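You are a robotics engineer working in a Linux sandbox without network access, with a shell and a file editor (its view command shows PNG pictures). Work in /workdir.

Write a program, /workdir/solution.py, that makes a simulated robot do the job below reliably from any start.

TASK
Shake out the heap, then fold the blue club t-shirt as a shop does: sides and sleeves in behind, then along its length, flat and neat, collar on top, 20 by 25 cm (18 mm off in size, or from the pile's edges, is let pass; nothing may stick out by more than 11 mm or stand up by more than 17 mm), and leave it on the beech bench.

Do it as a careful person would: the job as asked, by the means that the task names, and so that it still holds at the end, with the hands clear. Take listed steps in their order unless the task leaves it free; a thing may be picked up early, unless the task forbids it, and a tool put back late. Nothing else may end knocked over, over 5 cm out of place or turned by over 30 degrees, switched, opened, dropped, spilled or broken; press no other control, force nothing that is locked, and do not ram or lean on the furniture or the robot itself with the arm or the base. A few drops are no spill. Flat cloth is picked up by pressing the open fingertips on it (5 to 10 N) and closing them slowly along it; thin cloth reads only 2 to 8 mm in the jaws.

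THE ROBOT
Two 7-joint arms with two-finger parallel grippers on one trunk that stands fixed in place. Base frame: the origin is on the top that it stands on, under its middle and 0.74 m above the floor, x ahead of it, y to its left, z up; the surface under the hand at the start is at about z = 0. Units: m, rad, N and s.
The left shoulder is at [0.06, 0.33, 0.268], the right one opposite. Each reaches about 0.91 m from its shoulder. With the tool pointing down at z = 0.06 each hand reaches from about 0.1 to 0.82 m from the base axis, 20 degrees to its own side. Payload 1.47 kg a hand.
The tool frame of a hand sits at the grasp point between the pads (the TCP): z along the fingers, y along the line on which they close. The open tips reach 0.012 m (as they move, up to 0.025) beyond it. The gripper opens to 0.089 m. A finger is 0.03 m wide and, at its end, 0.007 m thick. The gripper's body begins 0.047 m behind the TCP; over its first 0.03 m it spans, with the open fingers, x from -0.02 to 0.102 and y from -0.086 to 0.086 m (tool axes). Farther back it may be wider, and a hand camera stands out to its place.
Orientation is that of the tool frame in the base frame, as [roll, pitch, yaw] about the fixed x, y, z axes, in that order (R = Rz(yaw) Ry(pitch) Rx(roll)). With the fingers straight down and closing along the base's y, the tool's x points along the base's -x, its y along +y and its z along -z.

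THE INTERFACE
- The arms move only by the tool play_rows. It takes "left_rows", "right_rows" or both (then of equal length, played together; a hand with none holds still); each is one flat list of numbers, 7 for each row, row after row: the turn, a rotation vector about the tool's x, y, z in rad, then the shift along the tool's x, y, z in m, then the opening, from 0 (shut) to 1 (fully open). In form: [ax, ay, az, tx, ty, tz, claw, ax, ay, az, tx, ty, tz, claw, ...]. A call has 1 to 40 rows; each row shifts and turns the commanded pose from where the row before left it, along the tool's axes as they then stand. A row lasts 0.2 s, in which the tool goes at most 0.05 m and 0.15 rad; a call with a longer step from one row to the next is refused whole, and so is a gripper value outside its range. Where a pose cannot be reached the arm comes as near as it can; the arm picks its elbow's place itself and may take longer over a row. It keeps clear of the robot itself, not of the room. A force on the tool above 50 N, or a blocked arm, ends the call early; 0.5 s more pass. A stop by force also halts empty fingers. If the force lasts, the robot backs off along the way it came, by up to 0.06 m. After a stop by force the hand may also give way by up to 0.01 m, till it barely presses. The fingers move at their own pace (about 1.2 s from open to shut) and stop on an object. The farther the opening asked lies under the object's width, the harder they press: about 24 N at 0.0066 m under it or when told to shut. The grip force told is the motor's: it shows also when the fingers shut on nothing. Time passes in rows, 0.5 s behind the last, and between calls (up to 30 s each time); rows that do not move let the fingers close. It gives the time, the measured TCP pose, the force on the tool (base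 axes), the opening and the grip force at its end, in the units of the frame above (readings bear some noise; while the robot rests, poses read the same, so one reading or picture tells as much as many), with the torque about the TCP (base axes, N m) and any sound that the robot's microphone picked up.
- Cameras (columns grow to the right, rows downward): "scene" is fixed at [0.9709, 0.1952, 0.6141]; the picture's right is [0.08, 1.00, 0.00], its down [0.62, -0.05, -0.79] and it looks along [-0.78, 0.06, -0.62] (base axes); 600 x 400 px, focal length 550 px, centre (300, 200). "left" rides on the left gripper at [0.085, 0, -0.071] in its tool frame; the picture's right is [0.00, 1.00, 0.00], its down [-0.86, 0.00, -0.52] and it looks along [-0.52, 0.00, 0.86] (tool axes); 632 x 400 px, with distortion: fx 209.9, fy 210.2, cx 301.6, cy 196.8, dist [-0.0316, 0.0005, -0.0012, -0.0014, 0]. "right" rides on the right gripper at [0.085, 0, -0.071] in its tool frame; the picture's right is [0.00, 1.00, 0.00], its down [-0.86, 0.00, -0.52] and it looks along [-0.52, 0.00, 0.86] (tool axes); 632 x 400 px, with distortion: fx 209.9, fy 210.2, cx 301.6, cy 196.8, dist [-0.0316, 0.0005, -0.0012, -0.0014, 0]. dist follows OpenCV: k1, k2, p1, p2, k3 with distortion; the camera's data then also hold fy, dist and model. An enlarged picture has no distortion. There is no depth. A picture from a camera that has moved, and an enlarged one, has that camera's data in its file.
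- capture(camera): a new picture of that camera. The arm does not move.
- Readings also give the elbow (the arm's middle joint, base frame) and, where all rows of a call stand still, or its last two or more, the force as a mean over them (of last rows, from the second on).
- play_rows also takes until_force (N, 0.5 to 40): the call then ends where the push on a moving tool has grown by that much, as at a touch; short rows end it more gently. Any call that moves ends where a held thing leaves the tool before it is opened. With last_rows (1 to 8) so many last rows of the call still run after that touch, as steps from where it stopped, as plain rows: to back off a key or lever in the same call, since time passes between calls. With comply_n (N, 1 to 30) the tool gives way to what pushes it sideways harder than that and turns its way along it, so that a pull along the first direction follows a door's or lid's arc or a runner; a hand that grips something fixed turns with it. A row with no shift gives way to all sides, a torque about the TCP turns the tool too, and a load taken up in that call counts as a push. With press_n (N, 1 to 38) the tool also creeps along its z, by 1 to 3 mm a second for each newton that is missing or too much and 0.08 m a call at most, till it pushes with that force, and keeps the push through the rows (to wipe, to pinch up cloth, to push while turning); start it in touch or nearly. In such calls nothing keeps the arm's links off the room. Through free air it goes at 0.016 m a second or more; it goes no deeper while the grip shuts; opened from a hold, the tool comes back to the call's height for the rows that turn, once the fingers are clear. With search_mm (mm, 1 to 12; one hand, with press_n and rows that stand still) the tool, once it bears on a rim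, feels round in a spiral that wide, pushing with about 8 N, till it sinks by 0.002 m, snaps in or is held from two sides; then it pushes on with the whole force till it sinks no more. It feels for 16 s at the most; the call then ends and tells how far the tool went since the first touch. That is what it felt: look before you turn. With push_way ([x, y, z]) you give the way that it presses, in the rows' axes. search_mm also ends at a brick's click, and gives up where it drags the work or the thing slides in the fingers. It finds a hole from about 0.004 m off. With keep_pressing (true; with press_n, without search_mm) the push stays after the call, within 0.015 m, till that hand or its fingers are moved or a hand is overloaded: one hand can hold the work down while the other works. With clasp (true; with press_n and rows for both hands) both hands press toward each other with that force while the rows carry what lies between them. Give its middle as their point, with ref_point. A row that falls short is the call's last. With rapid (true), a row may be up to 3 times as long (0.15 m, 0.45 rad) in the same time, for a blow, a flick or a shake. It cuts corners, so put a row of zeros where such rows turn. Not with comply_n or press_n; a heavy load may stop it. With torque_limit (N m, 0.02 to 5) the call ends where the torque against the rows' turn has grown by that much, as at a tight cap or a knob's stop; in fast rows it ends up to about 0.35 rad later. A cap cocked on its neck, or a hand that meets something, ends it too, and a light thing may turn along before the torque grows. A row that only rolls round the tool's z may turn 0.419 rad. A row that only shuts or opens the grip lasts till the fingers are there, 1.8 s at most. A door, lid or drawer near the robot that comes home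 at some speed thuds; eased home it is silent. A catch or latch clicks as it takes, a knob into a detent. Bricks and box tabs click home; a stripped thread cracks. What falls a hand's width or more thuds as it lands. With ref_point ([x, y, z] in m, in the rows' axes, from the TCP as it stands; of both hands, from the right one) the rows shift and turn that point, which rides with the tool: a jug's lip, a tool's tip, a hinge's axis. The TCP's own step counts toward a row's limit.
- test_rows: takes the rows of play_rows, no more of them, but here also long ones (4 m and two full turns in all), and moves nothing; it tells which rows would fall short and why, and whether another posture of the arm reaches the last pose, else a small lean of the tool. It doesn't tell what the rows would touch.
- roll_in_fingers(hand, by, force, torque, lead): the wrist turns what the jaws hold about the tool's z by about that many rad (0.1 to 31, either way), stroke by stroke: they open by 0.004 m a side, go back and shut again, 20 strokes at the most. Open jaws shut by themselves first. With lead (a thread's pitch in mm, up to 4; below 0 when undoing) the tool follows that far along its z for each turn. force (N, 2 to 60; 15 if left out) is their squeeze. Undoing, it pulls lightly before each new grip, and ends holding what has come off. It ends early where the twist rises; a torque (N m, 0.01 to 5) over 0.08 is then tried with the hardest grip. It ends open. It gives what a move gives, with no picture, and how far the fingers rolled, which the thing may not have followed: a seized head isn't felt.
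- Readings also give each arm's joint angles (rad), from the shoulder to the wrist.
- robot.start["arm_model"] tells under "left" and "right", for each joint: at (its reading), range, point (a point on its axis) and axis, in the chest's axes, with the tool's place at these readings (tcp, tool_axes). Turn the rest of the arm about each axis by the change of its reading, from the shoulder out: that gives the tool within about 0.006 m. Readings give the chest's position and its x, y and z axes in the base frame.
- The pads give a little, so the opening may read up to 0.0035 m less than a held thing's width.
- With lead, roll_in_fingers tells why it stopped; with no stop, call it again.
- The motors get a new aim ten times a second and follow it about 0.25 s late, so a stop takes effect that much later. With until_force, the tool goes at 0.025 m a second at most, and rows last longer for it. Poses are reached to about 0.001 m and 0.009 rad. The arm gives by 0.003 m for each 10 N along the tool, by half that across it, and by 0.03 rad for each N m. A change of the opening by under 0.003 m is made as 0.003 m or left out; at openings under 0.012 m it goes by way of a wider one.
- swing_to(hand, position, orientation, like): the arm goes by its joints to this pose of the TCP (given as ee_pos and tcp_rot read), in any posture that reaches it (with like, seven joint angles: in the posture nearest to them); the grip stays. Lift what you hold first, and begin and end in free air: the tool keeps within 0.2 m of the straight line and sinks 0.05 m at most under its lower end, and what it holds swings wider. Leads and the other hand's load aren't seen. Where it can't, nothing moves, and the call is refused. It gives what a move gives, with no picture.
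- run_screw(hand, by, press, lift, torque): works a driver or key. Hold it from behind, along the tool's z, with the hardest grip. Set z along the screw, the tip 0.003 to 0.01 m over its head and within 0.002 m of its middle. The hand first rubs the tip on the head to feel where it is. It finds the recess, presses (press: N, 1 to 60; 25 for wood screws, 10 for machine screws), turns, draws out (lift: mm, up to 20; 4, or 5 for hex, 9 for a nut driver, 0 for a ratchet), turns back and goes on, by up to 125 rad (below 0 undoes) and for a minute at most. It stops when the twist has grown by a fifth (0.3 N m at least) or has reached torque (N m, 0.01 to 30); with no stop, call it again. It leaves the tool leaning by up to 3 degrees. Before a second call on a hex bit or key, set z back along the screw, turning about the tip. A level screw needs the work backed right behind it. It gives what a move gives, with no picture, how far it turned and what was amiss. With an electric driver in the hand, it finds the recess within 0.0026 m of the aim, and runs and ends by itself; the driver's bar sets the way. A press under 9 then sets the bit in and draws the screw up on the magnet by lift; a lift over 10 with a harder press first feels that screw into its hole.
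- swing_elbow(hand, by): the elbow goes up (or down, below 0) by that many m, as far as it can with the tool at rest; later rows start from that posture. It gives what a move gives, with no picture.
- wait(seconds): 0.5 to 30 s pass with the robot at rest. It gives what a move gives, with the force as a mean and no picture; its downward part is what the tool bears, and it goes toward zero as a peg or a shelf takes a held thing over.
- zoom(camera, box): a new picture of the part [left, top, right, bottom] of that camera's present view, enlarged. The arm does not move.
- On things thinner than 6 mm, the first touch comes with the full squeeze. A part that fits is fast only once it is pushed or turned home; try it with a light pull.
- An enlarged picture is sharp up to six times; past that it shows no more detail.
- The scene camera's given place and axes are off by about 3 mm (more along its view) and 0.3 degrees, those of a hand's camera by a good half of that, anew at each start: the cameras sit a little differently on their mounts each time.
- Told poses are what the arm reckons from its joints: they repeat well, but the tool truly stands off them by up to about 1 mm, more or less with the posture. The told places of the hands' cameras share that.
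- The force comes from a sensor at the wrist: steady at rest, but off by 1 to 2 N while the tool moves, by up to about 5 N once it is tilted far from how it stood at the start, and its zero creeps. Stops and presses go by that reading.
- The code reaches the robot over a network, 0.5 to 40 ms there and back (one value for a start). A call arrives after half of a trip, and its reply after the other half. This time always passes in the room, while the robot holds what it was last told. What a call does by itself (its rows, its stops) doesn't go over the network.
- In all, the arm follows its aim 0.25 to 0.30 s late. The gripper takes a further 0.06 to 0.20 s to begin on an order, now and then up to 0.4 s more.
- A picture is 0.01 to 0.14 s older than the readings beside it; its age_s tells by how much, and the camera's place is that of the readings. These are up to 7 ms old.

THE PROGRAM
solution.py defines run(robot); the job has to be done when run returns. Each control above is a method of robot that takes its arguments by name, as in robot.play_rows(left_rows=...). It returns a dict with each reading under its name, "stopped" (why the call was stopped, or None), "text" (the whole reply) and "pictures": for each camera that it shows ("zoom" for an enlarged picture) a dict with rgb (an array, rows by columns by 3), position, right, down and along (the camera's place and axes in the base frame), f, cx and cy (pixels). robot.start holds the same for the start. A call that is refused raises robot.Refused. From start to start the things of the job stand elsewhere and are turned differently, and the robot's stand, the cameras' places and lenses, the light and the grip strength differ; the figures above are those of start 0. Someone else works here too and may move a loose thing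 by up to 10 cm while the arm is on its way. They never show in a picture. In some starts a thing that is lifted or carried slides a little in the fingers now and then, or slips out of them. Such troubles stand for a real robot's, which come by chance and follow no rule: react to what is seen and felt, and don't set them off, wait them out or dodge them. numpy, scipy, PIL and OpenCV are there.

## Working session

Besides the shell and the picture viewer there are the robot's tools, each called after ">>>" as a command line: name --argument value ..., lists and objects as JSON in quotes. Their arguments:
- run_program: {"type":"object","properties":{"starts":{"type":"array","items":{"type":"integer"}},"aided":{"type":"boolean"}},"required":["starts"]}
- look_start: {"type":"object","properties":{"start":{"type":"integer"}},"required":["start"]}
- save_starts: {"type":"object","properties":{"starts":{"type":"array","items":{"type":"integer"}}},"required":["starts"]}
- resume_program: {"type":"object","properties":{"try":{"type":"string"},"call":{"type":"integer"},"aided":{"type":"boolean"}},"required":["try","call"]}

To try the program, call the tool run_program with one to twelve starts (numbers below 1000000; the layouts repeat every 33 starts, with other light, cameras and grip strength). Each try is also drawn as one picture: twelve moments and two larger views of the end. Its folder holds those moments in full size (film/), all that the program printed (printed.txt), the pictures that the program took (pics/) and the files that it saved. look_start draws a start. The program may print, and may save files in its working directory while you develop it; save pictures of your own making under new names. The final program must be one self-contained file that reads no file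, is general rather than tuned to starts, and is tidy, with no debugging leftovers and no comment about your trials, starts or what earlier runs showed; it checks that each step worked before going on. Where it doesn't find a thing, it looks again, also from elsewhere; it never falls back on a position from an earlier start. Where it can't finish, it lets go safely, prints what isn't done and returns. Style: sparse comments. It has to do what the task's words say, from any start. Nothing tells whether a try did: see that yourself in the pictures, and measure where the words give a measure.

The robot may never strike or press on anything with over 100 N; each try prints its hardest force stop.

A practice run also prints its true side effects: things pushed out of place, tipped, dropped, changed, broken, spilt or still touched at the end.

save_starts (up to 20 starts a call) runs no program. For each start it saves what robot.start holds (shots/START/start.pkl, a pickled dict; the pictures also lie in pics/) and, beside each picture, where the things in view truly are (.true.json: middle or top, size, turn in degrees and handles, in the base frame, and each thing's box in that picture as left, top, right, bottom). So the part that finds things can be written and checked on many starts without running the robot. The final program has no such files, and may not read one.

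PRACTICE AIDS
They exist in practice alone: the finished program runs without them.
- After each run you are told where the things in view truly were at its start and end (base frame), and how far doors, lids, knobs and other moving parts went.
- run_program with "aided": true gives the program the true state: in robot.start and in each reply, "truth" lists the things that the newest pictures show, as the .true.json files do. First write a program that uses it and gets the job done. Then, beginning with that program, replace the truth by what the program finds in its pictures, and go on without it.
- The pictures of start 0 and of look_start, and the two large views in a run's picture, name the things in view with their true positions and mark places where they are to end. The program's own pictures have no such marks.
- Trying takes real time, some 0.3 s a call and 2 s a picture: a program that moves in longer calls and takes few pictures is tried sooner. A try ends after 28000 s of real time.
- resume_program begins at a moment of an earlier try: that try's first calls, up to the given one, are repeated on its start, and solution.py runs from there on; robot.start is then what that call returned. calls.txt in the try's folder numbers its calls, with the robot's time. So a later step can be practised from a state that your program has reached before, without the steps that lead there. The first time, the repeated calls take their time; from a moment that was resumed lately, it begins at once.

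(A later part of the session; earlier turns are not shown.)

```bash
cd /workdir && cat src/b_see.py
```

```text
WORLD = (-0.3, -0.9), (0.95, 0.9)
TUB, TUB_Z = np.array([0.296, 0.226]), 0.085
WIDTH, LENGTH = 0.2, 0.25
LOGO_TO_COLLAR = 0.143
Corner = namedtuple("Corner", "xy out turn")


def project(pic, points):
    d = points - pic["position"]
    depth = np.maximum(d @ pic["along"], 1e-3)
    x, y = d @ pic["right"] / depth, d @ pic["down"] / depth
    if "dist" in pic:
        k1, k2, p1, p2, _ = pic["dist"]
        r2 = np.minimum(x * x + y * y, 6.0)
        k = 1 + k1 * r2 + k2 * r2 * r2
        x, y = x * k + 2 * p1 * x * y + p2 * (r2 + 2 * x * x), y * k + p1 * (r2 + 2 * y * y) + 2 * p2 * x * y
    return np.stack([pic["f"] * x + pic["cx"], pic.get("fy", pic["f"]) * y + pic["cy"]], -1)


def framing(pic, points):
    """The part of a picture, of its own proportions, that holds these points."""
    pixels, size = project(pic, points), np.array(pic["rgb"].shape[1::-1])
    half = size / 2 * min((np.ptp(pixels, axis=0) / size).max(), 1)
    middle = np.clip((pixels.min(0) + pixels.max(0)) / 2, half, size - half)
    return np.r_[middle - half, middle + half]


class Grid:
    """Square cells on the bench's plane; rows run along x, columns along y."""

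    def __init__(self, low, high, cell):
        self.low, self.cell = np.array(low, float), cell
        self.shape = tuple(np.ceil((np.array(high) - self.low) / cell).astype(int))

    def points(self):
        return self.xy(np.moveaxis(np.indices(self.shape, np.float32), 0, -1))

    def xy(self, index):
        return self.low + index * self.cell

    def index(self, xy):
        return (xy - self.low) / self.cell

    def at(self, field, xy):
        i = np.rint(self.index(xy)).astype(int)
        return field[np.clip(i[..., 0], 0, self.shape[0] - 1), np.clip(i[..., 1], 0, self.shape[1] - 1)]

    def pixels(self, pic, z=0.0):
        xy = self.points()
        return (project(pic, np.dstack([xy, np.full(self.shape, z)])) - 0.5).astype(np.float32)

    def depth(self, mask):
        """Signed distance into the mask."""
        return (ndimage.distance_transform_edt(mask) - ndimage.distance_transform_edt(~mask)) * self.cell


def sample(image, pixels):
    return cv2.remap(image, pixels[..., 0], pixels[..., 1], cv2.INTER_LINEAR)


def disc(radius):
    return cv2.getStructuringElement(cv2.MORPH_ELLIPSE, (2 * radius + 1, 2 * radius + 1))


def morph(mask, operation, radius):
    return cv2.morphologyEx(mask.astype(np.uint8), operation, disc(radius)) > 0


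def largest(mask):
    labels, count = ndimage.label(mask)
    return labels == 1 + np.argmax(np.bincount(labels.ravel())[1:]) if count else mask


def logs(rgb, blur):
    return np.log(cv2.GaussianBlur(rgb.astype(np.float32), (0, 0), blur) + 4)


def blueness(rgb, blur=0.8):
    light = logs(rgb, blur)
    return light[..., 2] - light[..., 0]


def past_fingers(pic):
    """Where a hand's camera sees past its own open gripper."""
    mask = np.ones(pic["rgb"].shape[:2], np.uint8)
    outline = [(0, 400), (0, 385), (110, 315), (195, 222), (228, 222), (235, 275), (195, 342), (412, 342),
               (370, 275), (375, 222), (408, 222), (490, 315), (632, 385), (632, 400)]
    cv2.fillPoly(mask, [np.array(outline)], 0)
    return mask


def find_tub(pics, allowed, known=None):
    """Fits the tub's bright rim round a pale inside: (match, middle, turn), and the match at the known place."""
    grid = Grid(*WORLD, 0.004) if known is None else Grid(known[0] - 0.35, known[0] + 0.35, 0.004)
    rim, pale, count = (np.zeros(grid.shape, np.float32) for _ in range(3))
    for pic in pics:
        pixels = grid.pixels(pic, TUB_Z)
        seen = sample(past_fingers(pic), pixels) > 0
        light = logs(pic["rgb"], 0.7)[..., 2]
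        ridge = np.clip(light - cv2.morphologyEx(light, cv2.MORPH_OPEN, disc(3)), 0, 0.15) / 0.15
        blue = sample(blueness(pic["rgb"], 2), pixels)
        wood = np.percentile(blue[seen], 30) if seen.any() else 0
        rim += seen * sample(ridge, pixels)
        pale += seen * (blue > wood + 0.2) * (blue < wood + 0.8)
        count += seen
    rim, pale = cv2.GaussianBlur(rim / np.maximum(count, 1), (0, 0), 0.8), pale / np.maximum(count, 1)
    offsets = (np.moveaxis(np.indices((111, 111)), 0, -1) - 55) * grid.cell
    best, stayed, possible = (-np.inf, None, None), 0, allowed(grid.points())
    for turn in np.radians(np.arange(0, 180, 2)):
        out = beyond_tub(offsets, turn)
        line, inside, round_it = np.exp(-(out / 0.003) ** 2), out < -0.04, (out > 0.01) & (out < 0.025)
        score = possible * (cv2.filter2D(rim, -1, line / line.sum() - round_it / round_it.sum())
                            + 0.3 * cv2.filter2D(pale, -1, inside / inside.sum() - round_it / round_it.sum()))
        i = np.unravel_index(np.argmax(score), score.shape)
        if score[i] > best[0]:
            best = score[i], grid.xy(np.array(i)), turn
        if known is not None and abs(np.sin(turn - known[1])) < 0.05:
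            stayed = max(stayed, score[norm(grid.points() - known[0]) < 0.01].max())
    return best, stayed


def beyond_tub(offsets, turn):
    return (np.abs(offsets @ np.array([way(turn), perp(way(turn))]).T) - TUB / 2).max(-1)


def surfaces(pic, grid, shirt):
    """Where a picture shows the bench's wood or the shirt, the floor's redder wood, and other things."""
    pixels = grid.pixels(pic)
    light = sample(logs(pic["rgb"], 1.2), pixels)
    seen = (sample(past_fingers(pic), pixels) > 0) & (light[..., 0] > np.log(30))
    rg, gb = light[..., 0] - light[..., 1], light[..., 1] - light[..., 2]
    blue, outside = seen & (rg + gb < -0.15), -grid.depth(shirt)
    ring = seen & (outside > 0.02) & (outside < 0.12) & (gb > 0.15)
    if ring.sum() < 100:
        return np.zeros((3, *grid.shape), bool)
    ring &= gb > 0.7 * np.percentile(gb[ring], 80)
    tint = gb - np.median(gb[ring])
    red = rg - 0.5 * gb
    red = cv2.GaussianBlur(red - np.median(red[ring]), (0, 0), 1.2)
    wood = seen & (tint > -0.13) & (tint < 0.2) & (red < 0.04) & (red > -0.08)
    floor = seen & (tint > -0.1) & (tint < 0.3) & (red >= 0.04) & (red < 0.25)
    return np.array([wood | blue, morph(floor, cv2.MORPH_OPEN, 2), seen & ~wood & ~floor & ~blue])


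def blue_cells(pic, grid):
    pixels = grid.pixels(pic, 0.004)
    return (sample(blueness(pic["rgb"]), pixels) > 0.15) & (sample(past_fingers(pic), pixels) > 0)


class Bench:
    """A map of the bench: where cloth may lie, and what the hands must keep off."""

    def __init__(self, pics, earlier=None):
        grid = self.grid = Grid(*WORLD, 0.005)
        xy = grid.points()
        self.shirt = largest(morph(sum(blue_cells(pic, grid) for pic in pics) >= 2, cv2.MORPH_OPEN, 1))
        if self.shirt.sum() * grid.cell ** 2 < 0.006:
            raise Trouble("the shirt is not in view")
        votes = np.array([surfaces(pic, grid, self.shirt) for pic in pics])
        hull = cv2.convexHull(np.argwhere(self.open_top(votes))[:, ::-1].astype(np.int32))
        self.top = earlier.top if earlier else cv2.fillConvexPoly(np.zeros(grid.shape, np.uint8), hull, 1) > 0
        self.top_field, self.shunned = grid.depth(self.top), earlier.shunned if earlier else []
        (match, *place), _ = find_tub(pics, self.holds_tub)
        note("TUB", match, place[0], np.degrees(place[1]))  # dev
        self.tub, self.tub_home = place if match > 0.17 else None, earlier and earlier.tub_home
        self.body = (norm(xy) < 0.06) | (norm(xy - SHOULDER["left"]) < 0.07) | (norm(xy - SHOULDER["right"]) < 0.07)
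        taken = self.body.copy()
        if self.tub:
            taken |= beyond_tub(xy - place[0], place[1]) < 0.004
            for vote, pic in zip(votes, pics):
                ray = (pic["position"][:2] - xy) / pic["position"][2]
                vote &= np.min([beyond_tub(xy + z * ray - place[0], place[1]) for z in (0, TUB_Z / 2, TUB_Z)], 0) > 0.006
        free = self.open_top(votes)
        void = morph(~free & votes[:, :2].any((0, 1)), cv2.MORPH_OPEN, 7)
        self.free, self.solid = free & self.top & ~taken, morph(~free & ~void, cv2.MORPH_OPEN, 2) | taken
        self.wall_field = grid.depth(~morph(self.solid & ~self.top, cv2.MORPH_OPEN, 8))
        self.room_field, self.air_field = grid.depth(self.free), grid.depth(~self.solid)

    def open_top(self, votes):
        wood, floor, other = votes.sum(0)
        free = morph((2 * wood > other) & (wood > floor), cv2.MORPH_CLOSE, 2) | self.shirt
        labels, _ = ndimage.label(morph(free, cv2.MORPH_OPEN, 5))
        return labels == 1 + np.bincount(labels[self.shirt], minlength=2)[1:].argmax()

    def holds_tub(self, xy):
        return self.grid.at(self.top_field, xy) > 0.08

    def tub_places(self):
        """Where the tub could be slid to in a straight line without meeting anything."""
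        middle, turn = self.tub
        xy = self.grid.points()
        clear = (self.free | (beyond_tub(xy - middle, turn) < 0.08)) & self.top & ~self.shirt & ~self.body
        offsets = (np.moveaxis(np.indices((91, 91)), 0, -1) - 45) * self.grid.cell
        fits = cv2.erode(clear.astype(np.uint8), (beyond_tub(offsets, turn) < 0.005).astype(np.uint8), borderValue=0) > 0
        places = xy[::3, ::3][fits[::3, ::3]]
        fits |= norm(xy - middle) < 0.04
        return places[self.grid.at(fits, middle + np.linspace(0, 1, 20)[:, None, None] * (places - middle)).all(0)]

    def tub_moved(self, pics):
        if self.tub is None:
            return False
        (match, middle, _), stayed = find_tub(pics, lambda xy: norm(xy - self.tub[0]) < 0.13, self.tub)
        note("  tub check", match, stayed, middle - self.tub[0])  # dev
        return match > 0.2 and stayed < 0.65 * match

    def room(self, xy):
        return self.grid.at(self.room_field, xy)

    def air(self, xy):
        return self.grid.at(self.air_field, xy)

    def wall(self, xy):
        return self.grid.at(self.wall_field, xy)


def hem_middle(pic, hem, toward):
    """The middle of the folded strip's end, sought near hem; None if that does not show."""
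    along, across = np.arange(-0.11, 0.07, 0.001), np.arange(-0.16, 0.16, 0.001)
    xy = hem + along[:, None, None] * toward + col(across) * perp(toward)
    pixels = project(pic, np.dstack([xy, np.full(xy.shape[:2], 0.005)])) - 0.5
    cloth = largest(sample(blueness(pic["rgb"]), pixels.astype(np.float32)) > 0.15)
    end = int(np.percentile(cloth[:, np.abs(across) < 0.06].sum(0), 30))
    if not 45 < end < len(along) - 5:
        return None
    sides = across[cloth[end - 40:end - 10].mean(0) > 0.5]
    note("  hem", along[end], sides[[0, -1]] if len(sides) else None)  # dev
    if 170 < len(sides) < 250:
        return hem + along[end] * toward + sides.mean() * perp(toward)


class Shape:
    """The shirt as seen from above: its mask, and its outline anticlockwise in steps of STEP."""
    STEP = 0.002

    def __init__(self, whole, tiles, z=0.004):
        coarse = Grid(*WORLD, 0.004)
        xy = coarse.points()[self.find(whole, coarse)]
        grid = self.grid = Grid(xy.min(0) - 0.03, xy.max(0) + 0.03, 0.0005)
        total = sample(whole["rgb"], grid.pixels(whole, z)).astype(np.float32) * 1e-3
        weight = np.full(grid.shape, 1e-3, np.float32)
        for tile in tiles:
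            pixels = grid.pixels(tile, z)
            rows, cols = tile["rgb"].shape[:2]
            inside = np.minimum(np.minimum(pixels[..., 0], cols - 1 - pixels[..., 0]),
                                np.minimum(pixels[..., 1], rows - 1 - pixels[..., 1]))
            share = np.clip((inside - 2) / 20, 0, 1)
            total += sample(tile["rgb"], pixels) * share[..., None]
            weight += share
        self.rgb = total / weight[..., None]
        self.blue = blueness(self.rgb, 1.5)
        level = np.percentile(self.blue, 90) * 0.5 + np.percentile(self.blue, 10) * 0.5
        mask = largest(morph(morph(self.blue > level, cv2.MORPH_OPEN, 2), cv2.MORPH_CLOSE, 8))
        self.mask = ndimage.binary_fill_holes(mask)
        self.area = self.mask.sum() * grid.cell ** 2
        self.middle = grid.xy(np.array(ndimage.center_of_mass(self.mask)))
        self.depth_field = grid.depth(self.mask)
        ring = cv2.findContours(self.mask.astype(np.uint8), cv2.RETR_EXTERNAL, cv2.CHAIN_APPROX_NONE)[0][0]
        ring = ndimage.gaussian_filter1d(grid.xy(ring[:, 0, ::-1]), 3, axis=0, mode="wrap")
        if dot(perp(ring), np.roll(ring, -1, 0)).sum() < 0:
            ring = ring[::-1]
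        self.outline = resample(ring, self.STEP)
        self.out = outward(self.outline, 3)
        self.corners = self.find_corners()
        xy, inside = grid.points()[::8, ::8], self.depth_field[::8, ::8] > 0.004
        light = logs(self.rgb, 1.5)
        tint = light[::8, ::8] - np.median(light[self.mask], 0)
        self.cells = xy[::2, ::2][inside[::2, ::2]]
        self.orange = xy[inside & (tint[..., 0] > 0.35) & (tint[..., 2] < 0.02)]
        self.white = xy[inside & (tint[..., 0] > 0.5) & (tint[..., 2] > 0.1)]

    @staticmethod
    def find(pic, grid):
        mask = largest(morph(blue_cells(pic, grid), cv2.MORPH_OPEN, 1))
        if mask.sum() * grid.cell ** 2 < 0.006:
            raise Trouble("the shirt is not in view")
        return mask

    def depth(self, xy):
        return self.grid.at(self.depth_field, xy)

    def find_corners(self, reach=0.03, least=0.6):
        k = int(reach / self.STEP)
        before = unit(self.outline - np.roll(self.outline, k, 0))
        after = unit(np.roll(self.outline, -k, 0) - self.outline)
        turn = wrap(heading(after) - heading(before))
        peaks = np.flatnonzero((turn >= min(least, turn.max())) & (turn == ndimage.maximum_filter1d(turn, k + 1, mode="wrap")))
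        return [Corner(self.outline[i], unit(before[i] - after[i]), turn[i]) for i in peaks]


class Box:
    """The rectangle that a folded shirt fills, with up toward the collar, and how neatly it does."""

    def __init__(self, shape, up):
        turn = heading(up)
        for slack in (0.6, 0.2, 0.1):
            off = wrap(4 * (heading(shape.out) - turn)) / 4
            turn += np.average(off, weights=np.exp(-(off / slack) ** 2))
        self.up, self.right = way(turn), -perp(way(turn))
        own, out = (v @ np.array([self.right, self.up]).T for v in (shape.outline, shape.out))
        edges = [s * own[s * out[:, k] > min(0.8, 0.9 * (s * out[:, k]).max()), k] for k in (0, 1) for s in (-1, 1)]
        left, right, low, high = (np.percentile(e, 60) for e in edges)
        self.size = np.array([left + right, low + high])
        self.middle = (right - left) / 2 * self.right + (high - low) / 2 * self.up
        self.outline = own - [(right - left) / 2, (high - low) / 2]
        self.proud = np.r_[-self.outline.min(0), self.outline.max(0)] - np.tile(self.size / 2, 2)
        self.filled = shape.area / self.size.prod()

    def at(self, u, v):
        return self.middle + u * self.right + v * self.up


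def relief(pair, grid):
    """The height of each cell, found by matching the cloth's grain in two views; nan where they do not match."""
    def mean(field, blur=4):
        return cv2.GaussianBlur(field, (0, 0), blur)

    grains = [light - mean(light, 6) for light in (logs(pic["rgb"], 1).sum(-1) for pic in pair)]
    levels, match = np.arange(0, 0.08, 0.001), []
    for z in levels:
        a, b = (sample(grain, grid.pixels(pic, z)) for grain, pic in zip(grains, pair))
        match.append(mean(np.clip(a * b / np.sqrt(mean(a * a) * mean(b * b) + 1e-12), -2, 2)))
    return np.where(np.max(match, 0) > 0.35, levels[np.argmax(match, 0)], np.nan)


class Pile(Box):
    """The folded shirt: how far its collar is from the middle of its top edge, and how far each part stands up."""

    def __init__(self, shape, up, pair=None):
        super().__init__(shape, up)
        axes = np.array([self.right, self.up]).T
        logo = (shape.orange - self.middle) @ axes
        self.collar = np.full(2, np.inf)
        if len(logo) > 20:
            self.collar = np.percentile(logo, (3, 97), axis=0).mean(0) + [0, LOGO_TO_COLLAR - self.size[1] / 2]
        grid = Grid(self.middle - 0.17, self.middle + 0.17, 0.001)
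        inside = shape.depth(grid.points()) > 0.008
        z = relief(pair, grid) if pair else np.zeros(grid.shape)
        known = inside & np.isfinite(z)
        self.height = np.median(z[known]) if known.any() else 0
        rise = cv2.medianBlur(np.where(known, np.clip(1000 * (z - self.height), 0, 255), 0).astype(np.uint8), 9) / 1000
        self.cells, self.rise = (grid.points()[inside] - self.middle) @ axes, rise[inside]
        self.off_size = np.abs(self.size - [WIDTH, LENGTH]).max()
        note("PILE size", self.size, "proud", self.proud, "filled", self.filled, "collar", self.collar, "height", self.height, self.rise.max(), "known", known.sum() / inside.sum())  # dev

    def flaw(self):
        """The worst of its measures, as a share of what is let pass."""
        return max(self.off_size / 0.018, self.proud.max() / 0.011, self.rise.max() / 0.017, np.abs(self.collar).max() / 0.018)

    def humps(self):
        """Where to pat: wherever it stands up, and then along the fold."""
        fold = [(u, 0.015 - self.size[1] / 2) for u in (-0.062, 0, 0.062)]
        spots, rise = [], np.where(self.cells[:, 1] > 0.04 - self.size[1] / 2, self.rise, 0)
        while len(spots) < 3 and rise.max() > 0.005:
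            spots.append(np.clip(self.cells[rise.argmax()], [0.035, 0.015] - self.size / 2, self.size / 2 - [0.035, 0.015]))
            rise[norm(self.cells - self.cells[rise.argmax()]) < 0.045] = 0
        return np.array([self.at(*uv) for uv in sorted(spots, key=lambda uv: -uv[1]) + fold])
```

```bash
cd /workdir && cat src/b_tee.py src/c_plan.py
```

```text
def resample(points, step):
    run = np.r_[0, np.cumsum(norm(np.diff(points, axis=0)))]
    return np.stack([np.interp(np.arange(0, run[-1], step), run, points[:, k]) for k in (0, 1)], 1)


def outward(ring, reach):
    return -perp(unit(np.roll(ring, -reach, 0) - np.roll(ring, reach, 0)))


def mirrored(half):
    return np.r_[half, half[::-1] * [-1, 1]]


# The shirt laid flat, as (across, up from the middle of the hem).
HEM, ARMPIT, CUFF, SLEEVE, SEAM, COLLAR, NECK = map(np.array, (
    (0.177, 0), (0.177, 0.291), (0.211, 0.279), (0.267, 0.371), (0.149, 0.451), (0.053, 0.494), (0, 0.477)))
TEE = mirrored(np.array([(0, 0), HEM, ARMPIT, CUFF, SLEEVE, SEAM, (0.066, 0.478), COLLAR, (0.027, 0.481), NECK]))
TEE_AREA = 0.181
TEE_RING = resample(TEE, 0.006)
TEE_OUT = outward(TEE_RING, 1)
TEE_GRID = Grid((-0.6, -0.4), (0.6, 0.9), 0.004)
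TEE_DEPTH = TEE_GRID.depth(cv2.fillPoly(np.zeros(TEE_GRID.shape, np.uint8), [np.rint(TEE_GRID.index(TEE)[:, ::-1]).astype(int)], 1) > 0)


def on_print(uv):
    """How near points of the front lie to its lettering and to its rings."""
    text = norm(np.maximum(np.abs(uv - [0, 0.269]) - [0.07, 0.013], 0))
    rings = np.abs(norm(np.abs(uv - [0, 0.349]) - 0.028) - 0.02)
    cross = norm(np.maximum(np.abs(uv - [0, 0.349]) - 0.03, 0))
    return np.minimum(text, cross + 0.004), rings


class Tee:
    """The flat shirt's outline put at some place and turn on what is seen."""

    def __init__(self, hem, up, right, front=False):
        self.hem, self.up, self.right, self.front = hem, up, right, front

    def other_side(self):
        return Tee(self.hem, self.up, -self.right, self.front)

    def at(self, uv):
        return self.hem + self.turned(uv)

    def turned(self, uv):
        uv = np.asarray(uv)
        return uv[..., :1] * self.right + uv[..., 1:] * self.up

    def own(self, xy):
        return (xy - self.hem) @ np.array([self.right, self.up]).T

    def match(self, shape, part, slack):
        """For points of the outline: how well the seen outline runs along them, and where."""
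        points, out = self.at(TEE_RING[part]), self.turned(TEE_OUT[part])
        ring, ring_out = shape.outline[::2], shape.out[::2]
        misfit = (norm(points[:, None] - ring) / slack) ** 2 + (1 - out @ ring_out.T) / 0.1
        i = misfit.argmin(1)
        return np.exp(-0.5 * misfit[np.arange(len(i)), i]), ring[i]

    def snug(self, shape, part=slice(None), slacks=(0.02, 0.015, 0.01, 0.01)):
        tee = self
        for slack in slacks:
            weight, seen = tee.match(shape, part, slack)
            points, out = tee.at(TEE_RING[part]), tee.turned(TEE_OUT[part])
            pivot = points.mean(0)
            rows = np.c_[out, dot(perp(points - pivot), out) / 0.1]
            step = np.linalg.solve(rows.T * weight @ rows + 0.5 * np.eye(3), rows.T * weight @ dot(seen - points, out))
            turn = step[2] / 0.1
            spin = np.array([way(turn), perp(way(turn))])
            tee = Tee(pivot + step[:2] + (tee.hem - pivot) @ spin, tee.up @ spin, tee.right @ spin, tee.front)
        return tee

    def rate(self, shape):
        self.fits = self.match(shape, slice(None), 0.01)[0]
        self.spill = (TEE_GRID.at(TEE_DEPTH, self.own(shape.cells)) < -0.015).mean() * shape.area
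        white, orange = on_print(self.own(shape.white))[0], on_print(self.own(shape.orange))[1]
        self.printed = (np.exp(-(white / 0.01) ** 2).sum() + np.exp(-(orange / 0.008) ** 2).sum()) * 0.004 ** 2
        self.front = self.printed > 0.0003
        self.score = (0.006 * (self.fits * np.where(TEE_RING[:, 1] > 0.27, 1.3, 1)).sum() - 12 * self.spill
                      + 150 * self.printed)
        return self.score


def recognise(shape):
    """The place of the flat outline that explains the picture best."""
    grid = Grid(shape.middle - 0.6, shape.middle + 0.6, 0.008)
    ring, out = shape.outline[::3], shape.out[::3]
    found = []
    for turn in np.radians(np.arange(0, 360, 5)):
        tee = Tee(np.zeros(2), way(turn), -perp(way(turn)))
        i, j = np.nonzero(out @ tee.turned(TEE_OUT).T > 0.96)
        cells = np.clip(np.rint(grid.index(ring[i] - tee.at(TEE_RING[j]))).astype(int), 0, min(grid.shape) - 1)
        votes = np.zeros(grid.shape, np.float32)
        np.add.at(votes, tuple(cells.T), 1)
        votes = cv2.GaussianBlur(votes, (0, 0), 1.2)
        peaks = np.argwhere((votes == ndimage.maximum_filter(votes, 5)) & (votes > 0.4 * votes.max()))
        for peak in sorted(peaks, key=lambda p: -votes[tuple(p)])[:6]:
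            found.append(Tee(grid.xy(peak), tee.up, tee.right))
    found = [tee.snug(shape) for tee in sorted(found, key=lambda t: -t.rate(shape))[:30]]
    return max(found, key=lambda t: t.rate(shape))


LINK_RADII = np.array([0.085, 0.085, 0.085, 0.05, 0.05, 0.06, 0.06, 0.055, 0.06])
MAST = np.array([-0.21, 0])   # how the robot's mast leans, for each metre of height
ELBOW_BACK = -0.08   # an elbow farther back may meet a wall


def arm_points(hand, p):
    """Points along an arm whose hand is at p, the elbow third, and the span from its shoulder to its wrist."""
    shoulder, tip, tilt = np.r_[SHOULDER[hand], SHOULDER_Z], p[..., :3], col(norm(p[..., 4:6]))
    back = np.concatenate([-unit(p[..., 4:6]) * np.sin(tilt), np.cos(tilt)], -1)
    top = tip + 0.272 * back
    out = unit((top - shoulder) * [1, 1, 0])
    wrist = top - 0.076 * unit(out - col(dot(out, back)) * back)
    span = norm(wrist - shoulder)
    rise = np.arcsin(unit(wrist - shoulder)[..., 2]) + np.arccos(np.clip((span ** 2 - 0.0344) / (0.596 * span), -1, 1))
    elbow = shoulder + 0.298 * (col(np.cos(rise)) * out + col(np.sin(rise)) * UP)
    points = ([shoulder + (elbow - shoulder) * t for t in (0.4, 0.7)] + [elbow + (wrist - elbow) * t for t in (0, 0.35, 0.7, 1)]
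              + [tip + back * t for t in (0.29, 0.19, 0.1)])
    return np.stack(points, -2), span


def strain(bench, poses):
    """How far the hands at these poses lack reach or room, in metres."""
    total, arms = 0, []
    for hand, p in poses.items():
        points, span = arm_points(hand, p)
        xy, flat = p[..., :2], points[..., :2]
        reach = 1.5 * over(span, ARM) + 6 * over(span, ARM + 0.02) + 0.4 * over(0.275, span) + over(0.2, span)
        body = over(0.12, norm(flat - points[..., 2:] * MAST).min(-1)) + over(0.21, norm(flat - SHOULDER[other(hand)]).min(-1))
        body = body + 2 * over(0.17, norm(xy - SHOULDER[hand]))
        walls = over(0.12, bench.wall(xy)) + 3 * over(ELBOW_BACK + 0.02, flat[..., 2, 0])
        low = 2 * over(0.08, bench.air(xy - 0.09 * p[..., 4:6])) + 2 * over(0.035, bench.room(xy))
        total = total + reach + body + walls + (p[..., 2] < 0.06) * low
        arms.append(points.astype(np.float32))
    if len(arms) == 2:
        gap = (norm(arms[0][..., None, :] - arms[1][..., None, :, :]) - LINK_RADII - col(LINK_RADII)).min((-1, -2))
        gap = gap - 0.035 * (poses["left"][..., 2] > 0.3)
        total = total + 0.5 * over(0.015, gap) + 3 * over(-0.005, gap)
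    return total


def upright(bench, spots, dislike=0.012):
    """Poses at (xy, z, ridge) for each hand, leaning only along the ridge so that both fingers are level; their strain."""
    tilts = np.array([0, 0.2, -0.2, 0.4, -0.4])
    poses, cost = {}, 0
    for axis, (hand, (xy, z, ridge)) in enumerate(spots.items()):
        tilt = tilts.reshape([-1 if k == axis else 1 for k in range(1 + np.ndim(xy))])
        poses[hand] = pose(xy, z, heading(ridge), col(tilt) * ridge)
        cost = cost + dislike * np.abs(tilt)
    cost = cost + strain(bench, poses)
    rest = cost.shape[2:]
    best = (*np.unravel_index(cost.reshape(-1, *rest).argmin(0), cost.shape[:2]), *np.indices(rest))
    return {h: np.broadcast_to(p, (*cost.shape, 7))[best] for h, p in poses.items()}, cost[best]


def bite(p):
    """The shift that brings the lower corners of leaning fingers to where their middles were."""
    return np.r_[0.011 * unit(p[4:6]), np.zeros(5)]


def pinch_strain(bench, left, right, ridge):
    return upright(bench, {"left": (left, 0, ridge), "right": (right, 0, ridge)})[1]


HAND_OUTLINE = np.array([(0.12, 0.025), (0.12, -0.025), (0.06, 0), (0.035, 0.075), (0.035, -0.075), (0, 0.075),
                         (0, -0.075), (-0.03, 0.07), (-0.03, -0.07), (-0.04, 0.03), (-0.04, -0.03)])
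HAND_SPINE = np.array([(0, -0.05), (0, -0.025), (0, 0), (0, 0.025), (0, 0.05), (0.03, 0), (0.06, 0), (0.09, 0)])
POSTS = [(SHOULDER["left"], 0.08), (SHOULDER["right"], 0.08), (np.zeros(2), 0.05)]
NUDGES = np.array([r * way(k * np.pi / 4) for r in (0, 0.05, 0.1) for k in range(8 if r else 1)])


def on_hand(p, points):
    p, (ahead, aside) = p[..., None, :], points.T
    return p[..., :2] - 0.09 * p[..., 4:6] + col(ahead) * way(p[..., 3]) + col(aside) * perp(way(p[..., 3]))


def knock(bench, p):
    """How much too near the gripper or its camera comes to a wall, a post of the robot or something on the bench."""
    outline, z, lean = on_hand(p, HAND_OUTLINE), p[..., 2:3], p[..., None, 4:6]
    low = z + 0.072 + dot(outline - p[..., None, :2], lean) < TUB_Z + 0.007
    posts = sum(over(radius, norm(outline - xy)) for xy, radius in POSTS)
    return (over(0.025, bench.wall(outline)) + (z < 0.3) * posts + low * over(0.008, bench.air(outline))).max(-1)


def awkwardness(bench, hand, points):
    """What it costs to go through these poses with the camera on the side that they give."""
    out = heading(points[..., :2] - SHOULDER[hand])
    twist = np.abs(wrap(points[0, ..., 3] - out[0]) - wrap(out - out[0]))
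    return (np.interp(knock(bench, points).max(0), (0, 0.008, 0.1), (0, 0.03, 1.3))
            + 0.5 * over(twist[0], WRIST_TURN - 0.1) + 0.06 * over(twist.max(0), WRIST_TURN))


def hands_apart(p, q):
    return norm(on_hand(p, HAND_SPINE)[:, None] - on_hand(q, HAND_SPINE)).min() - 0.07


def elbow_clear(hand, points):
    between = np.linspace(points[:-1], points[1:], 8)
    return arm_points(hand, between)[0][..., 2, 0].min() > ELBOW_BACK


def hovers(bench, poses):
    """Poses in free air about over those given, from which the arms can swing freely."""
    choices, cost = {}, 0
    for axis, (hand, p) in enumerate(poses.items()):
        xy = p[:2] + NUDGES
        above = airborne(hand, xy, max(p[2], CLEAR_Z), p[3]) + np.r_[np.zeros(6), p[6]]
        own = (0.05 * norm(NUDGES) + over(0.17, bench.wall(xy)) + over(0.25, norm(xy - SHOULDER[other(hand)]))
               + 2 * knock(bench, above))
        choices[hand], cost = np.expand_dims(above, 1 - axis), cost + np.expand_dims(own, 1 - axis)
    cost = cost + 2 * strain(bench, choices)
    if len(choices) == 2:
        cost = cost + 0.5 * over(0.32, norm(choices["left"][..., :2] - choices["right"][..., :2]))
    best = np.unravel_index(cost.argmin(), cost.shape)
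    return {h: np.broadcast_to(p, (*cost.shape, 7))[best] for h, p in choices.items()}


def turn_wrists(bench, ways):
    """The ways again, with each hand at a half turn that keeps its wrist in range and its camera clear; best first."""
    options = {}
    for hand, points in ways.items():
        options[hand] = []
        for half in range(-4, 5):
            turned = np.array(points) + [0, 0, 0, half * np.pi, 0, 0, 0]
            out = heading(turned[:, :2] - SHOULDER[hand])
            twist = np.abs(turned[:, 3] - out)
            turned[:, 3] = np.clip(turned[:, 3], out - WRIST_TURN, out + WRIST_TURN)
            worst = knock(bench, turned).max()
            if twist[0] <= WRIST_TURN and worst < 0.012 and elbow_clear(hand, turned):
                cost = 3 * worst + 0.04 * over(twist.max(), WRIST_TURN) + 0.004 * over(twist.max(), 1.6)
                options[hand].append((cost, list(turned)))
    found = []
    for choice in itertools.product(*options.values()):
        costs, points = zip(*choice)
        gap = min(map(hands_apart, *points)) if len(points) == 2 else 1
        if gap > 0.012:
            found.append((sum(costs) + 0.3 * over(0.09, gap), dict(zip(ways, points))))
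    return [ways for _, ways in sorted(found, key=lambda f: f[0])]


WORK_SPOT = np.array([0.45, 0.0])
Place = namedtuple("Place", "cost middle trail across")


def placed(place, across, behind):
    return place.middle + across * place.across + behind * place.trail


class Places:
    """Every place and turn at which cloth might be laid, to be costed all at once."""

    def __init__(self, bench, sides):
        self.bench = bench
        xy = Grid((0.1, -0.6), (0.75, 0.65), 0.015).points().reshape(-1, 2)
        xy = xy[bench.room(xy) > 0.02]
        trails = way(np.radians(np.arange(0, 360, 6)))
        i, j, k = np.indices((len(xy), len(trails), len(sides))).reshape(3, -1)
        self.middle, self.trail = xy[i], trails[j]
        self.across = perp(self.trail) * col(sides)[k]
        self.cost = 0.02 * norm(placed(self, 0, 0.14) - WORK_SPOT)

    def need_reach(self, hand, across, behind):
        xy = placed(self, across, behind)
        reach = norm(xy - SHOULDER[hand])
        self.cost += over(reach, 0.73) + over(0.27, reach) + over(0.035, self.bench.room(xy))

    def need_room(self, points):
        for across, behind, weight in points:
            room = self.bench.room(placed(self, across, behind))
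            self.cost += weight * (over(0.012, room) + 0.03 * over(0.05, room))

    def need_path(self, offsets, path):
        for behind, z in path:
            self.cost += strain(self.bench, {h: airborne(h, placed(self, a, behind), z) for h, a in offsets.items()})

    def keep(self, count):
        chosen = np.argsort(self.cost)[:count]
        self.middle, self.trail, self.across, self.cost = (
            v[chosen] for v in (self.middle, self.trail, self.across, self.cost))

    def ranked(self, count):
        """The cheapest places, each well apart from those before it."""
        cost, found = self.cost.copy(), []
        for _ in range(count):
            i = np.argmin(cost)
            found.append(Place(self.cost[i], self.middle[i], self.trail[i], self.across[i]))
            cost[(norm(self.middle - self.middle[i]) < 0.025) & (dot(self.trail, self.trail[i]) > 0.98)] = np.inf
        return [place for place in found if place.cost < found[0].cost + 0.08]


def trailing(drop, drag=0.08):
    """The hands' way, as (behind their last place, height), that lays hanging cloth out behind them."""
    return [(drop + drag + 0.02, drop + 0.03), (drop + 0.4 * drag - 0.12, drop - 0.12), (0.04, 0.035), (0, 0.014)]


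CONE = 0.55
CONE_PATH = trailing(CONE, 0.06)


def plan_cone(bench, hand, takers):
    """Where one hand should trail the hanging shirt out, so that one of the takers reaches its head, the other hand its tail."""
    places = Places(bench, [1])
    places.need_reach(hand, 0, 0)
    places.keep(50000)
    places.need_room([(a, b, 1) for a, b in ((0, 0.13), (0.06, 0.25), (-0.06, 0.25), (0.08, 0.42), (-0.08, 0.42), (0, CONE))])
    places.keep(15000)
    places.need_path({hand: 0}, CONE_PATH)
    places.keep(3000)
    ends = [placed(places, 0, 0), placed(places, 0, CONE - 0.03)]
    places.cost += np.min([pinch_strain(bench, *ends[::SIDE[h]], places.trail) for h in takers], 0)
    return places.ranked(3)


def plan_lay(bench, hold):
    """Places for laying down what two hands hold, cheapest first."""
    places = Places(bench, hold.sides)
    offsets = {h: SIDE[h] * hold.span / 2 for h in HANDS}
    for hand, across in offsets.items():
        places.need_reach(hand, across, 0)
    places.keep(25000)
    places.need_room(hold.cloth)
    places.keep(8000)
    places.need_path(offsets, hold.path)
    places.keep(2500)
    hold.look_ahead(places)
    return places.ranked(5)


def plan_tub(bench, goals):
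    """Ways for one hand to slide the tub by its wall to each goal, as (strain, hand, first pose, last poses)."""
    middle, turn = bench.tub
    for hand, k, aside, s in itertools.product(HANDS, range(4), (-0.05, 0, 0.05), (1, -1)):
        out = way(turn + k * np.pi / 2)
        wall = TUB[k % 2] / 2 * out + aside * perp(out)
        first, last = (pose(xy + wall, TUB_Z - 0.024, heading(s * perp(out))) for xy in (middle, goals))
        points = np.array([first + (last - first) * t for t in (0, 0.5, 1)])
        cost = strain(bench, {hand: points}).sum(0) + 10 * awkwardness(bench, hand, points)
        yield cost + 0.1 * abs(aside), hand, first, last
```

```bash
cd /workdir && cat src/c_hold.py
```

```text
OPEN = 0.5           # opening from which a pinch closes
NIP = 0.03           # cloth that a small pinch on an edge gathers
TUCKED = 0.034       # how far from the edge such a pinch ends
LOOSE = 0.18         # opening at which the fingers stroke an edge flat
CREST = 0.018        # height of the pinched ridge over the fingertips
HEM_EDGE, TOP_EDGE = np.array([0.112, 0]), np.array([0.112, 0.463])
INSET = np.array([0, 0.016])
Plan = namedtuple("Plan", "cost grips ways")


class Grip:
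    """A pinch at xy that raises a ridge along the given direction; the hand drifts by shift as it closes."""

    def __init__(self, xy, ridge, shift=(0, 0), own=None, claw=OPEN):
        self.xy, self.ridge, self.shift, self.own, self.claw = xy, ridge, np.array(shift, float), own, claw


def corner_grip(corner, own=None):
    return Grip(corner.xy - 0.019 * corner.out, corner.out, -0.007 * corner.out, own)


def pinch_poses(bench, grips):
    poses, cost = upright(bench, {h: (g.xy, 0.008, g.ridge) for h, g in grips.items()})
    return {h: lifted(p + bite(p), claw=grips[h].claw) for h, p in poses.items()}, cost


class Flip:
    """Two pinches on an edge, carried over a fold while the rest stays on the bench, and then stroked flat."""

    def __init__(self, edges, toward, arcs, stroke, sink=0.0):
        self.toward = toward
        outward = perp(toward) * col(np.sign(dot(edges[0] - edges[1], perp(toward))))
        self.grips = [Grip(edge + (TUCKED - NIP / 2) * toward, s * outward, NIP / 2 * toward, claw=NIP / 0.089)
                      for edge, s in zip(edges, (1, -1))]
        self.paths = [[(0, 0.008)] + [(NIP / 2 + x, z) for x, z in (*arc, (arc[-1][0] + stroke, arc[-1][1] - sink))]
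                      for arc in arcs]

    def dealt(self, bench, steps):
        """For both ways of dealing out the hands: the strain at these steps, the grips, and each hand's poses."""
        for order in (HANDS, HANDS[::-1]):
            found = [upright(bench, {h: (g.xy + col(path[i][0]) * self.toward, path[i][1], g.ridge)
                                     for h, g, path in zip(order, self.grips, self.paths)}, 0.02) for i in steps]
            ways = {h: np.array([poses[h] for poses, _ in found]) for h in HANDS}
            cost = sum(np.min([awkwardness(bench, h, w + [0, 0, 0, turn, 0, 0, 0]) for turn in self.turns], 0) for h, w in ways.items())
            yield Plan(cost + sum(f[1] for f in found), dict(zip(order, self.grips)), ways)

    def strain(self, bench):
        return np.min([plan.cost for plan in self.dealt(bench, self.telling)], 0)

    def plans(self, bench):
        steps = range(len(self.paths[0]))
        found = sorted(self.dealt(bench, steps), key=lambda plan: plan.cost)
        for plan, hand in itertools.product(found, HANDS):
            first, *rest = (p + bite(plan.ways[hand][0]) for p in plan.ways[hand])
            plan.ways[hand] = [lifted(first, claw=NIP / 0.089)] + [lifted(p, p[2] + 0.012 * norm(p[4:6])) for p in rest]
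        return [plan for plan in found if plan.cost < 0.08 * len(steps)]


class SecondSide(Flip):
    """The side that still lies open goes over the fold line, by its hem corner and its sleeve."""
    kind, telling, turns = "second", (0, -1), (0, np.pi)

    def __init__(self, edges, fold, toward):
        radii = [dot(fold - edge, toward) - TUCKED for edge in edges]
        arcs = [[(x * radius, z * radius + low * x / 2) for x, z in ((0.4, 0.45), (1, 0.85), (1.6, 0.5), (2, 0))]
                for radius, low in zip(radii, (0.014, 0.018))]
        super().__init__(edges, toward, arcs, 0.045)


class HalfFold(Flip):
    """The shoulders rise, drawing the hem along behind them, and go down on the hem."""
    kind, telling, turns = "half", (0, 2, -2, -1), (0,)

    def __init__(self, edges, hem, collar, toward):
        self.root = (edges[0] + edges[1]) / 2 + TUCKED * toward
        self.hem = hem - 0.105 * toward
        end = dot(self.hem - self.root, toward) - dot(self.root - collar, toward) + 0.012
        arc = [(0, 0.1), (0, 0.23), (end - 0.2, 0.2), (end - 0.09, 0.125), (end - 0.03, 0.06), (end, 0.03)]
        super().__init__(edges, toward, [arc, arc], 0.055, 0.007)

    def following(self, p, hem):
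        """The pose moved and turned along with the hem, which has slid to where it is seen."""
        turn = wrap(heading(hem - self.root) - heading(self.hem - self.root))
        return pose(hem + (p[:2] - self.hem) @ np.array([way(turn), perp(way(turn))]), p[2], p[3] + turn, p[4:6])


class Cone:
    """One pinch to hang the shirt from."""
    kind = "cone"

    def __init__(self, hand, grip):
        self.hand, self.grips = hand, {hand: grip}
        self.sort = self.kind, hand

    def plans(self, bench):
        return plan_cone(bench, self.hand, HANDS)


class Hold:
    """Two pinches and how the cloth is to be laid down, in (toward the left hand, behind the hands)."""
    taut, shakes, wipe, sides = True, 2, 0.0, (1, -1)

    def __init__(self, left, right):
        self.grips = {"left": left, "right": right}
        self.line = left.xy - right.xy
        self.span = norm(self.line)

    def plans(self, bench):
        return plan_lay(bench, self)


class BlindHold(Hold):
    """By two corners of unknown kind."""
    kind = sort = "blind"

    def __init__(self, left, right):
        super().__init__(left, right)
        self.span = min(self.span + 0.02, 0.54)
        self.drop = np.interp(self.span, (0.32, 0.5), (0.43, 0.32))
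        self.path = trailing(self.drop, 0.07)
        self.cloth = [(x * np.interp(b, (0, 1), (self.span / 2 + 0.02, 0.15)), b * self.drop, 1 - 0.5 * b)
                      for x in (-1, -0.5, 0, 0.5, 1) for b in (0, 0.33, 0.67, 1)]

    def look_ahead(self, places):
        for s in (1, -1):
            ends = [placed(places, s * self.span / 2, 0), placed(places, -s * 0.1, 0.25)]
            places.cost += 0.6 * pinch_strain(places.bench, *ends[::s], unit(ends[0] - ends[1]))


class SideHold(Hold):
    """By the hem and the shoulder of one side, to lay the shirt front up with the other side trailing flat.

    With swap it is laid so that the hands can change ends for the next hold."""
    kind, front, drag = "side", True, 0.08

    def __init__(self, left, right, tee, swap=False):
        super().__init__(left, right)
        self.span, self.middle = norm(left.own - right.own), (left.own + right.own) / 2
        across = unit(left.own - right.own)
        self.axes = np.array([across, perp(across) * np.sign(across[1])])
        self.collar_hand = HANDS[bool(across[1] < 0) != swap]
        self.path = trailing(self.local(TEE)[:, 1].max(), self.drag)
        body = [(u, v, 0.7) for u in (-0.177, -0.09, 0, 0.12) for v in (0, 0.12, 0.24, 0.35, 0.47)]
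        sleeve = [(-u, v, 0.4) for u, v in (CUFF, SLEEVE, (0.22, 0.4))]
        self.cloth = [(*self.local((u, v)), weight) for u, v, weight in body + sleeve]
        same_face = np.sign(dot(perp(-tee.right), self.line))
        self.sides = [int(same_face if tee.front == self.front else -same_face)]
        self.site = self.collar_hand, -self.sides[0] if swap else self.sides[0]
        self.sort = self.site, swap

    def local(self, uv):
        return (np.array(uv) - self.middle) @ self.axes.T - [0, CREST]

    def laid(self, place):
        """The shirt as it will lie, with the trailing side as its right."""
        hem, up, right = (placed(place, *self.local(uv)) for uv in ((0, 0), (0, 1), (-1, 0)))
        return Tee(hem, up - hem, right - hem, self.front)

    def look_ahead(self, places):
        tee = self.laid(places)
        ends = [tee.at(TOP_EDGE - INSET), tee.at(HEM_EDGE + INSET)]
        places.cost += 3 * pinch_strain(places.bench, *ends[::SIDE[self.collar_hand]], tee.up)


class FirstSide(SideHold):
    """By the ends of a fold line, to lay the shirt front down with that side lying folded on its back."""
    kind, taut, shakes, wipe, front, drag = "first", False, 1, 0.03, False, 0.06

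    def __init__(self, left, right, tee):
        super().__init__(left, right, tee)
        self.path[-1] = (0, 0.01)

    def look_ahead(self, places):
        bench, tee = places.bench, self.laid(places)
        for failed in bench.shunned:
            places.cost += 0.05 * np.exp(-((norm(tee.hem - failed.hem) + 0.3 * norm(tee.up - failed.up)) / 0.06) ** 2)
        edges = [tee.at(HEM + [0, 0.02]), tee.at(SLEEVE)]
        places.cost += 1.5 * SecondSide(edges, tee.at((WIDTH / 2, 0)), -tee.right).strain(bench)
        places.keep(1800)
        tee = self.laid(places)
        half = HalfFold([tee.at((u, 0.473)) for u in (-0.08, 0.08)], tee.hem, tee.at((0, COLLAR[1])), -tee.up)
        places.cost += 1.5 * half.strain(bench)
        if bench.tub_home:
            pile = [half.hem + tee.turned((u, v)) for u in (-0.1, 0, 0.1) for v in (0, 0.12, 0.24)]
            places.cost += 2 * over(-0.01, beyond_tub(np.array(pile) - bench.tub_home[0], bench.tub_home[1])).max(0)


def fold_sites(bench):
    """What the whole fold would cost, for each hand at the collar and each way of laying the first side."""
    costs = {}
    for hand, s in itertools.product(HANDS, (1, -1)):
        tee = Tee(np.zeros(2), np.array([0, 1.0]), np.array([s, 0.0]), True)
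        ends = [Grip(tee.at(own), tee.up, own=own) for own in (TOP_EDGE - INSET, HEM_EDGE + INSET)]
        hold = FirstSide(*ends[::SIDE[hand]], tee)
        costs[hold.site] = plan_lay(bench, hold)[0].cost
    note("SITES", {k: round(float(v), 3) for k, v in costs.items()})  # dev
    return costs


def edge_anchor(shape, tee, own):
    """How surely the seen outline runs along the flat shirt's hem or shoulder at own, and a pinch there."""
    part = np.argsort(norm(TEE_RING - own))[:7]
    weight, seen = tee.match(shape, part, 0.016)
    up = np.array([0, 1 if own[1] > 0.2 else -1])
    out = tee.turned(up)
    point = tee.at(own) + out * np.median(dot(seen - tee.at(TEE_RING[part]), out))
    return np.mean(weight), Grip(point - INSET[1] * out, out, own=own - INSET * up)


def corner_anchor(shape, tee, own):
    """How well a seen corner matches that one of the flat shirt, and a pinch there."""
    out = unit(own - [0, 0.2])

    def match(corner):
        return np.exp(-(norm(corner.xy - tee.at(own)) / 0.085) ** 2 - (1 - dot(corner.out, tee.turned(out))) ** 2 / 0.3)

    corner = max(shape.corners, key=match)
    return match(corner), corner_grip(corner, own - 0.019 * out)


def side_anchors(shape, tee):
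    """The likeliest pinches at the hem and at the shoulder of the shirt's right side, as (sureness, grip)."""
    def best(anchors, shares):
        return sorted(((share * sure, grip) for (sure, grip), share in zip(anchors, shares)), key=lambda a: -a[0])[:3]

    hem = [edge_anchor(shape, tee, np.array([u, 0])) for u in (0.075, 0.1, 0.125, 0.15)] + [corner_anchor(shape, tee, HEM)]
    top = [edge_anchor(shape, tee, np.array([u, np.interp(u, (0.066, SEAM[0], SLEEVE[0]), (0.478, SEAM[1], SLEEVE[1]))]))
           for u in (0.075, 0.1, 0.135, 0.18)] + [corner_anchor(shape, tee, SLEEVE)]
    return best(hem, (0.8, 1, 0.97, 0.9, 0.85)), best(top, (0.85, 1, 0.95, 0.75, 0.45))


def flat_side(shape, tee):
    """The outline fitted to the hem, side and shoulder on its right, and how well the worst of them fits."""
    u, v = TEE_RING.T
    stretches = ((v < 0.002) & (u > -0.03), (np.abs(u - HEM[0]) < 0.002) & (v < 0.27), (v > 0.43) & (u > -0.03) & (u < 0.18))
    snug = tee.snug(shape, np.any(stretches, 0), (0.02, 0.015, 0.01, 0.008, 0.008))
    fits = [snug.match(shape, part, 0.008)[0].mean() for part in stretches]
    note("  flat side", np.array(fits))  # dev
    return snug, min(fits)


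def first_sides(shape, tee):
    """The holds at the fold line of the right side, if that side lies flat and square."""
    tee, fit = flat_side(shape, tee)
    sure, grips = zip(*(edge_anchor(shape, tee, own) for own in (HEM_EDGE, TOP_EDGE)))
    note("  fold line", fit, np.array(sure))  # dev
    return [FirstSide(*grips[::s], tee) for s in (1, -1) if fit > 0.45 and min(sure) > 0.75]


def second_side(shape, tee):
    """The fold of the open side, if the first side lies straight and the open one flat."""
    tee, fit = flat_side(shape, tee)
    own, out = tee.own(shape.outline), shape.out @ np.array([tee.right, tee.up]).T
    folded = own[(own[:, 0] < -0.05) & (own[:, 1] > 0.03) & (own[:, 1] < 0.43)]
    if fit < 0.4 or len(folded) < 100:
        return None
    slope, offset = np.polyfit(folded[:, 1], folded[:, 0], 1)
    wavy = np.abs(folded[:, 0] - offset - slope * folded[:, 1]).max()
    ends = offset + slope * np.array([0, TOP_EDGE[1]])
    spill = -TEE_GRID.at(TEE_DEPTH, own).min()
    sleeve = np.argmax(own[:, 0] - 0.5 * np.abs(own[:, 1] - SLEEVE[1]))
    note("FIRST", fit, wavy, ends, spill, own[sleeve])  # dev
    if wavy > 0.012 or np.abs(ends + WIDTH / 2).max() > 0.019 or np.ptp(ends) > 0.024 or own[sleeve, 0] < 0.2:
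        return None
    side = own[(out[:, 0] > 0.7) & (own[:, 0] > 0.13) & (np.abs(own[:, 1] - 0.03) < 0.02), 0]
    edges = [tee.at((np.median(side) if len(side) else HEM[0], 0.02)), shape.outline[sleeve] - 0.004 * tee.right]
    toward = -unit(tee.turned((1, -slope)))
    return SecondSide(edges, tee.at((offset, 0)) - (WIDTH - 0.003) * toward, toward)


def half_fold(shape, up):
    """The fold along the length, if the side folds have left a neat strip."""
    box = Box(shape, up)
    own = box.outline
    note("STRIP", box.size, box.proud, box.filled, [np.round([own[m, 0].min(), own[m, 0].max()], 3).tolist() for m in (np.abs(own[:, 1] - v) < 0.02 for v in (-0.2, -0.1, 0, 0.1, 0.19)) if m.any()])  # dev
    if abs(box.size[0] - WIDTH) > 0.014 or box.size[1] < 0.46 or max(box.proud[0], box.proud[2]) > 0.012:
        return None
    top = own[own[:, 1] > box.size[1] / 2 - 0.06]
    sides = own[np.abs(own[:, 1] - box.size[1] / 2 + 0.055) < 0.015, 0]
    edges = [box.at(u, top[np.argsort(np.abs(top[:, 0] - u))[:5], 1].max()) for u in (sides.min() + 0.022, sides.max() - 0.022)]
    return HalfFold(edges, box.at(0, -box.size[1] / 2), box.at(0, top[:, 1].max()), -box.up)
```

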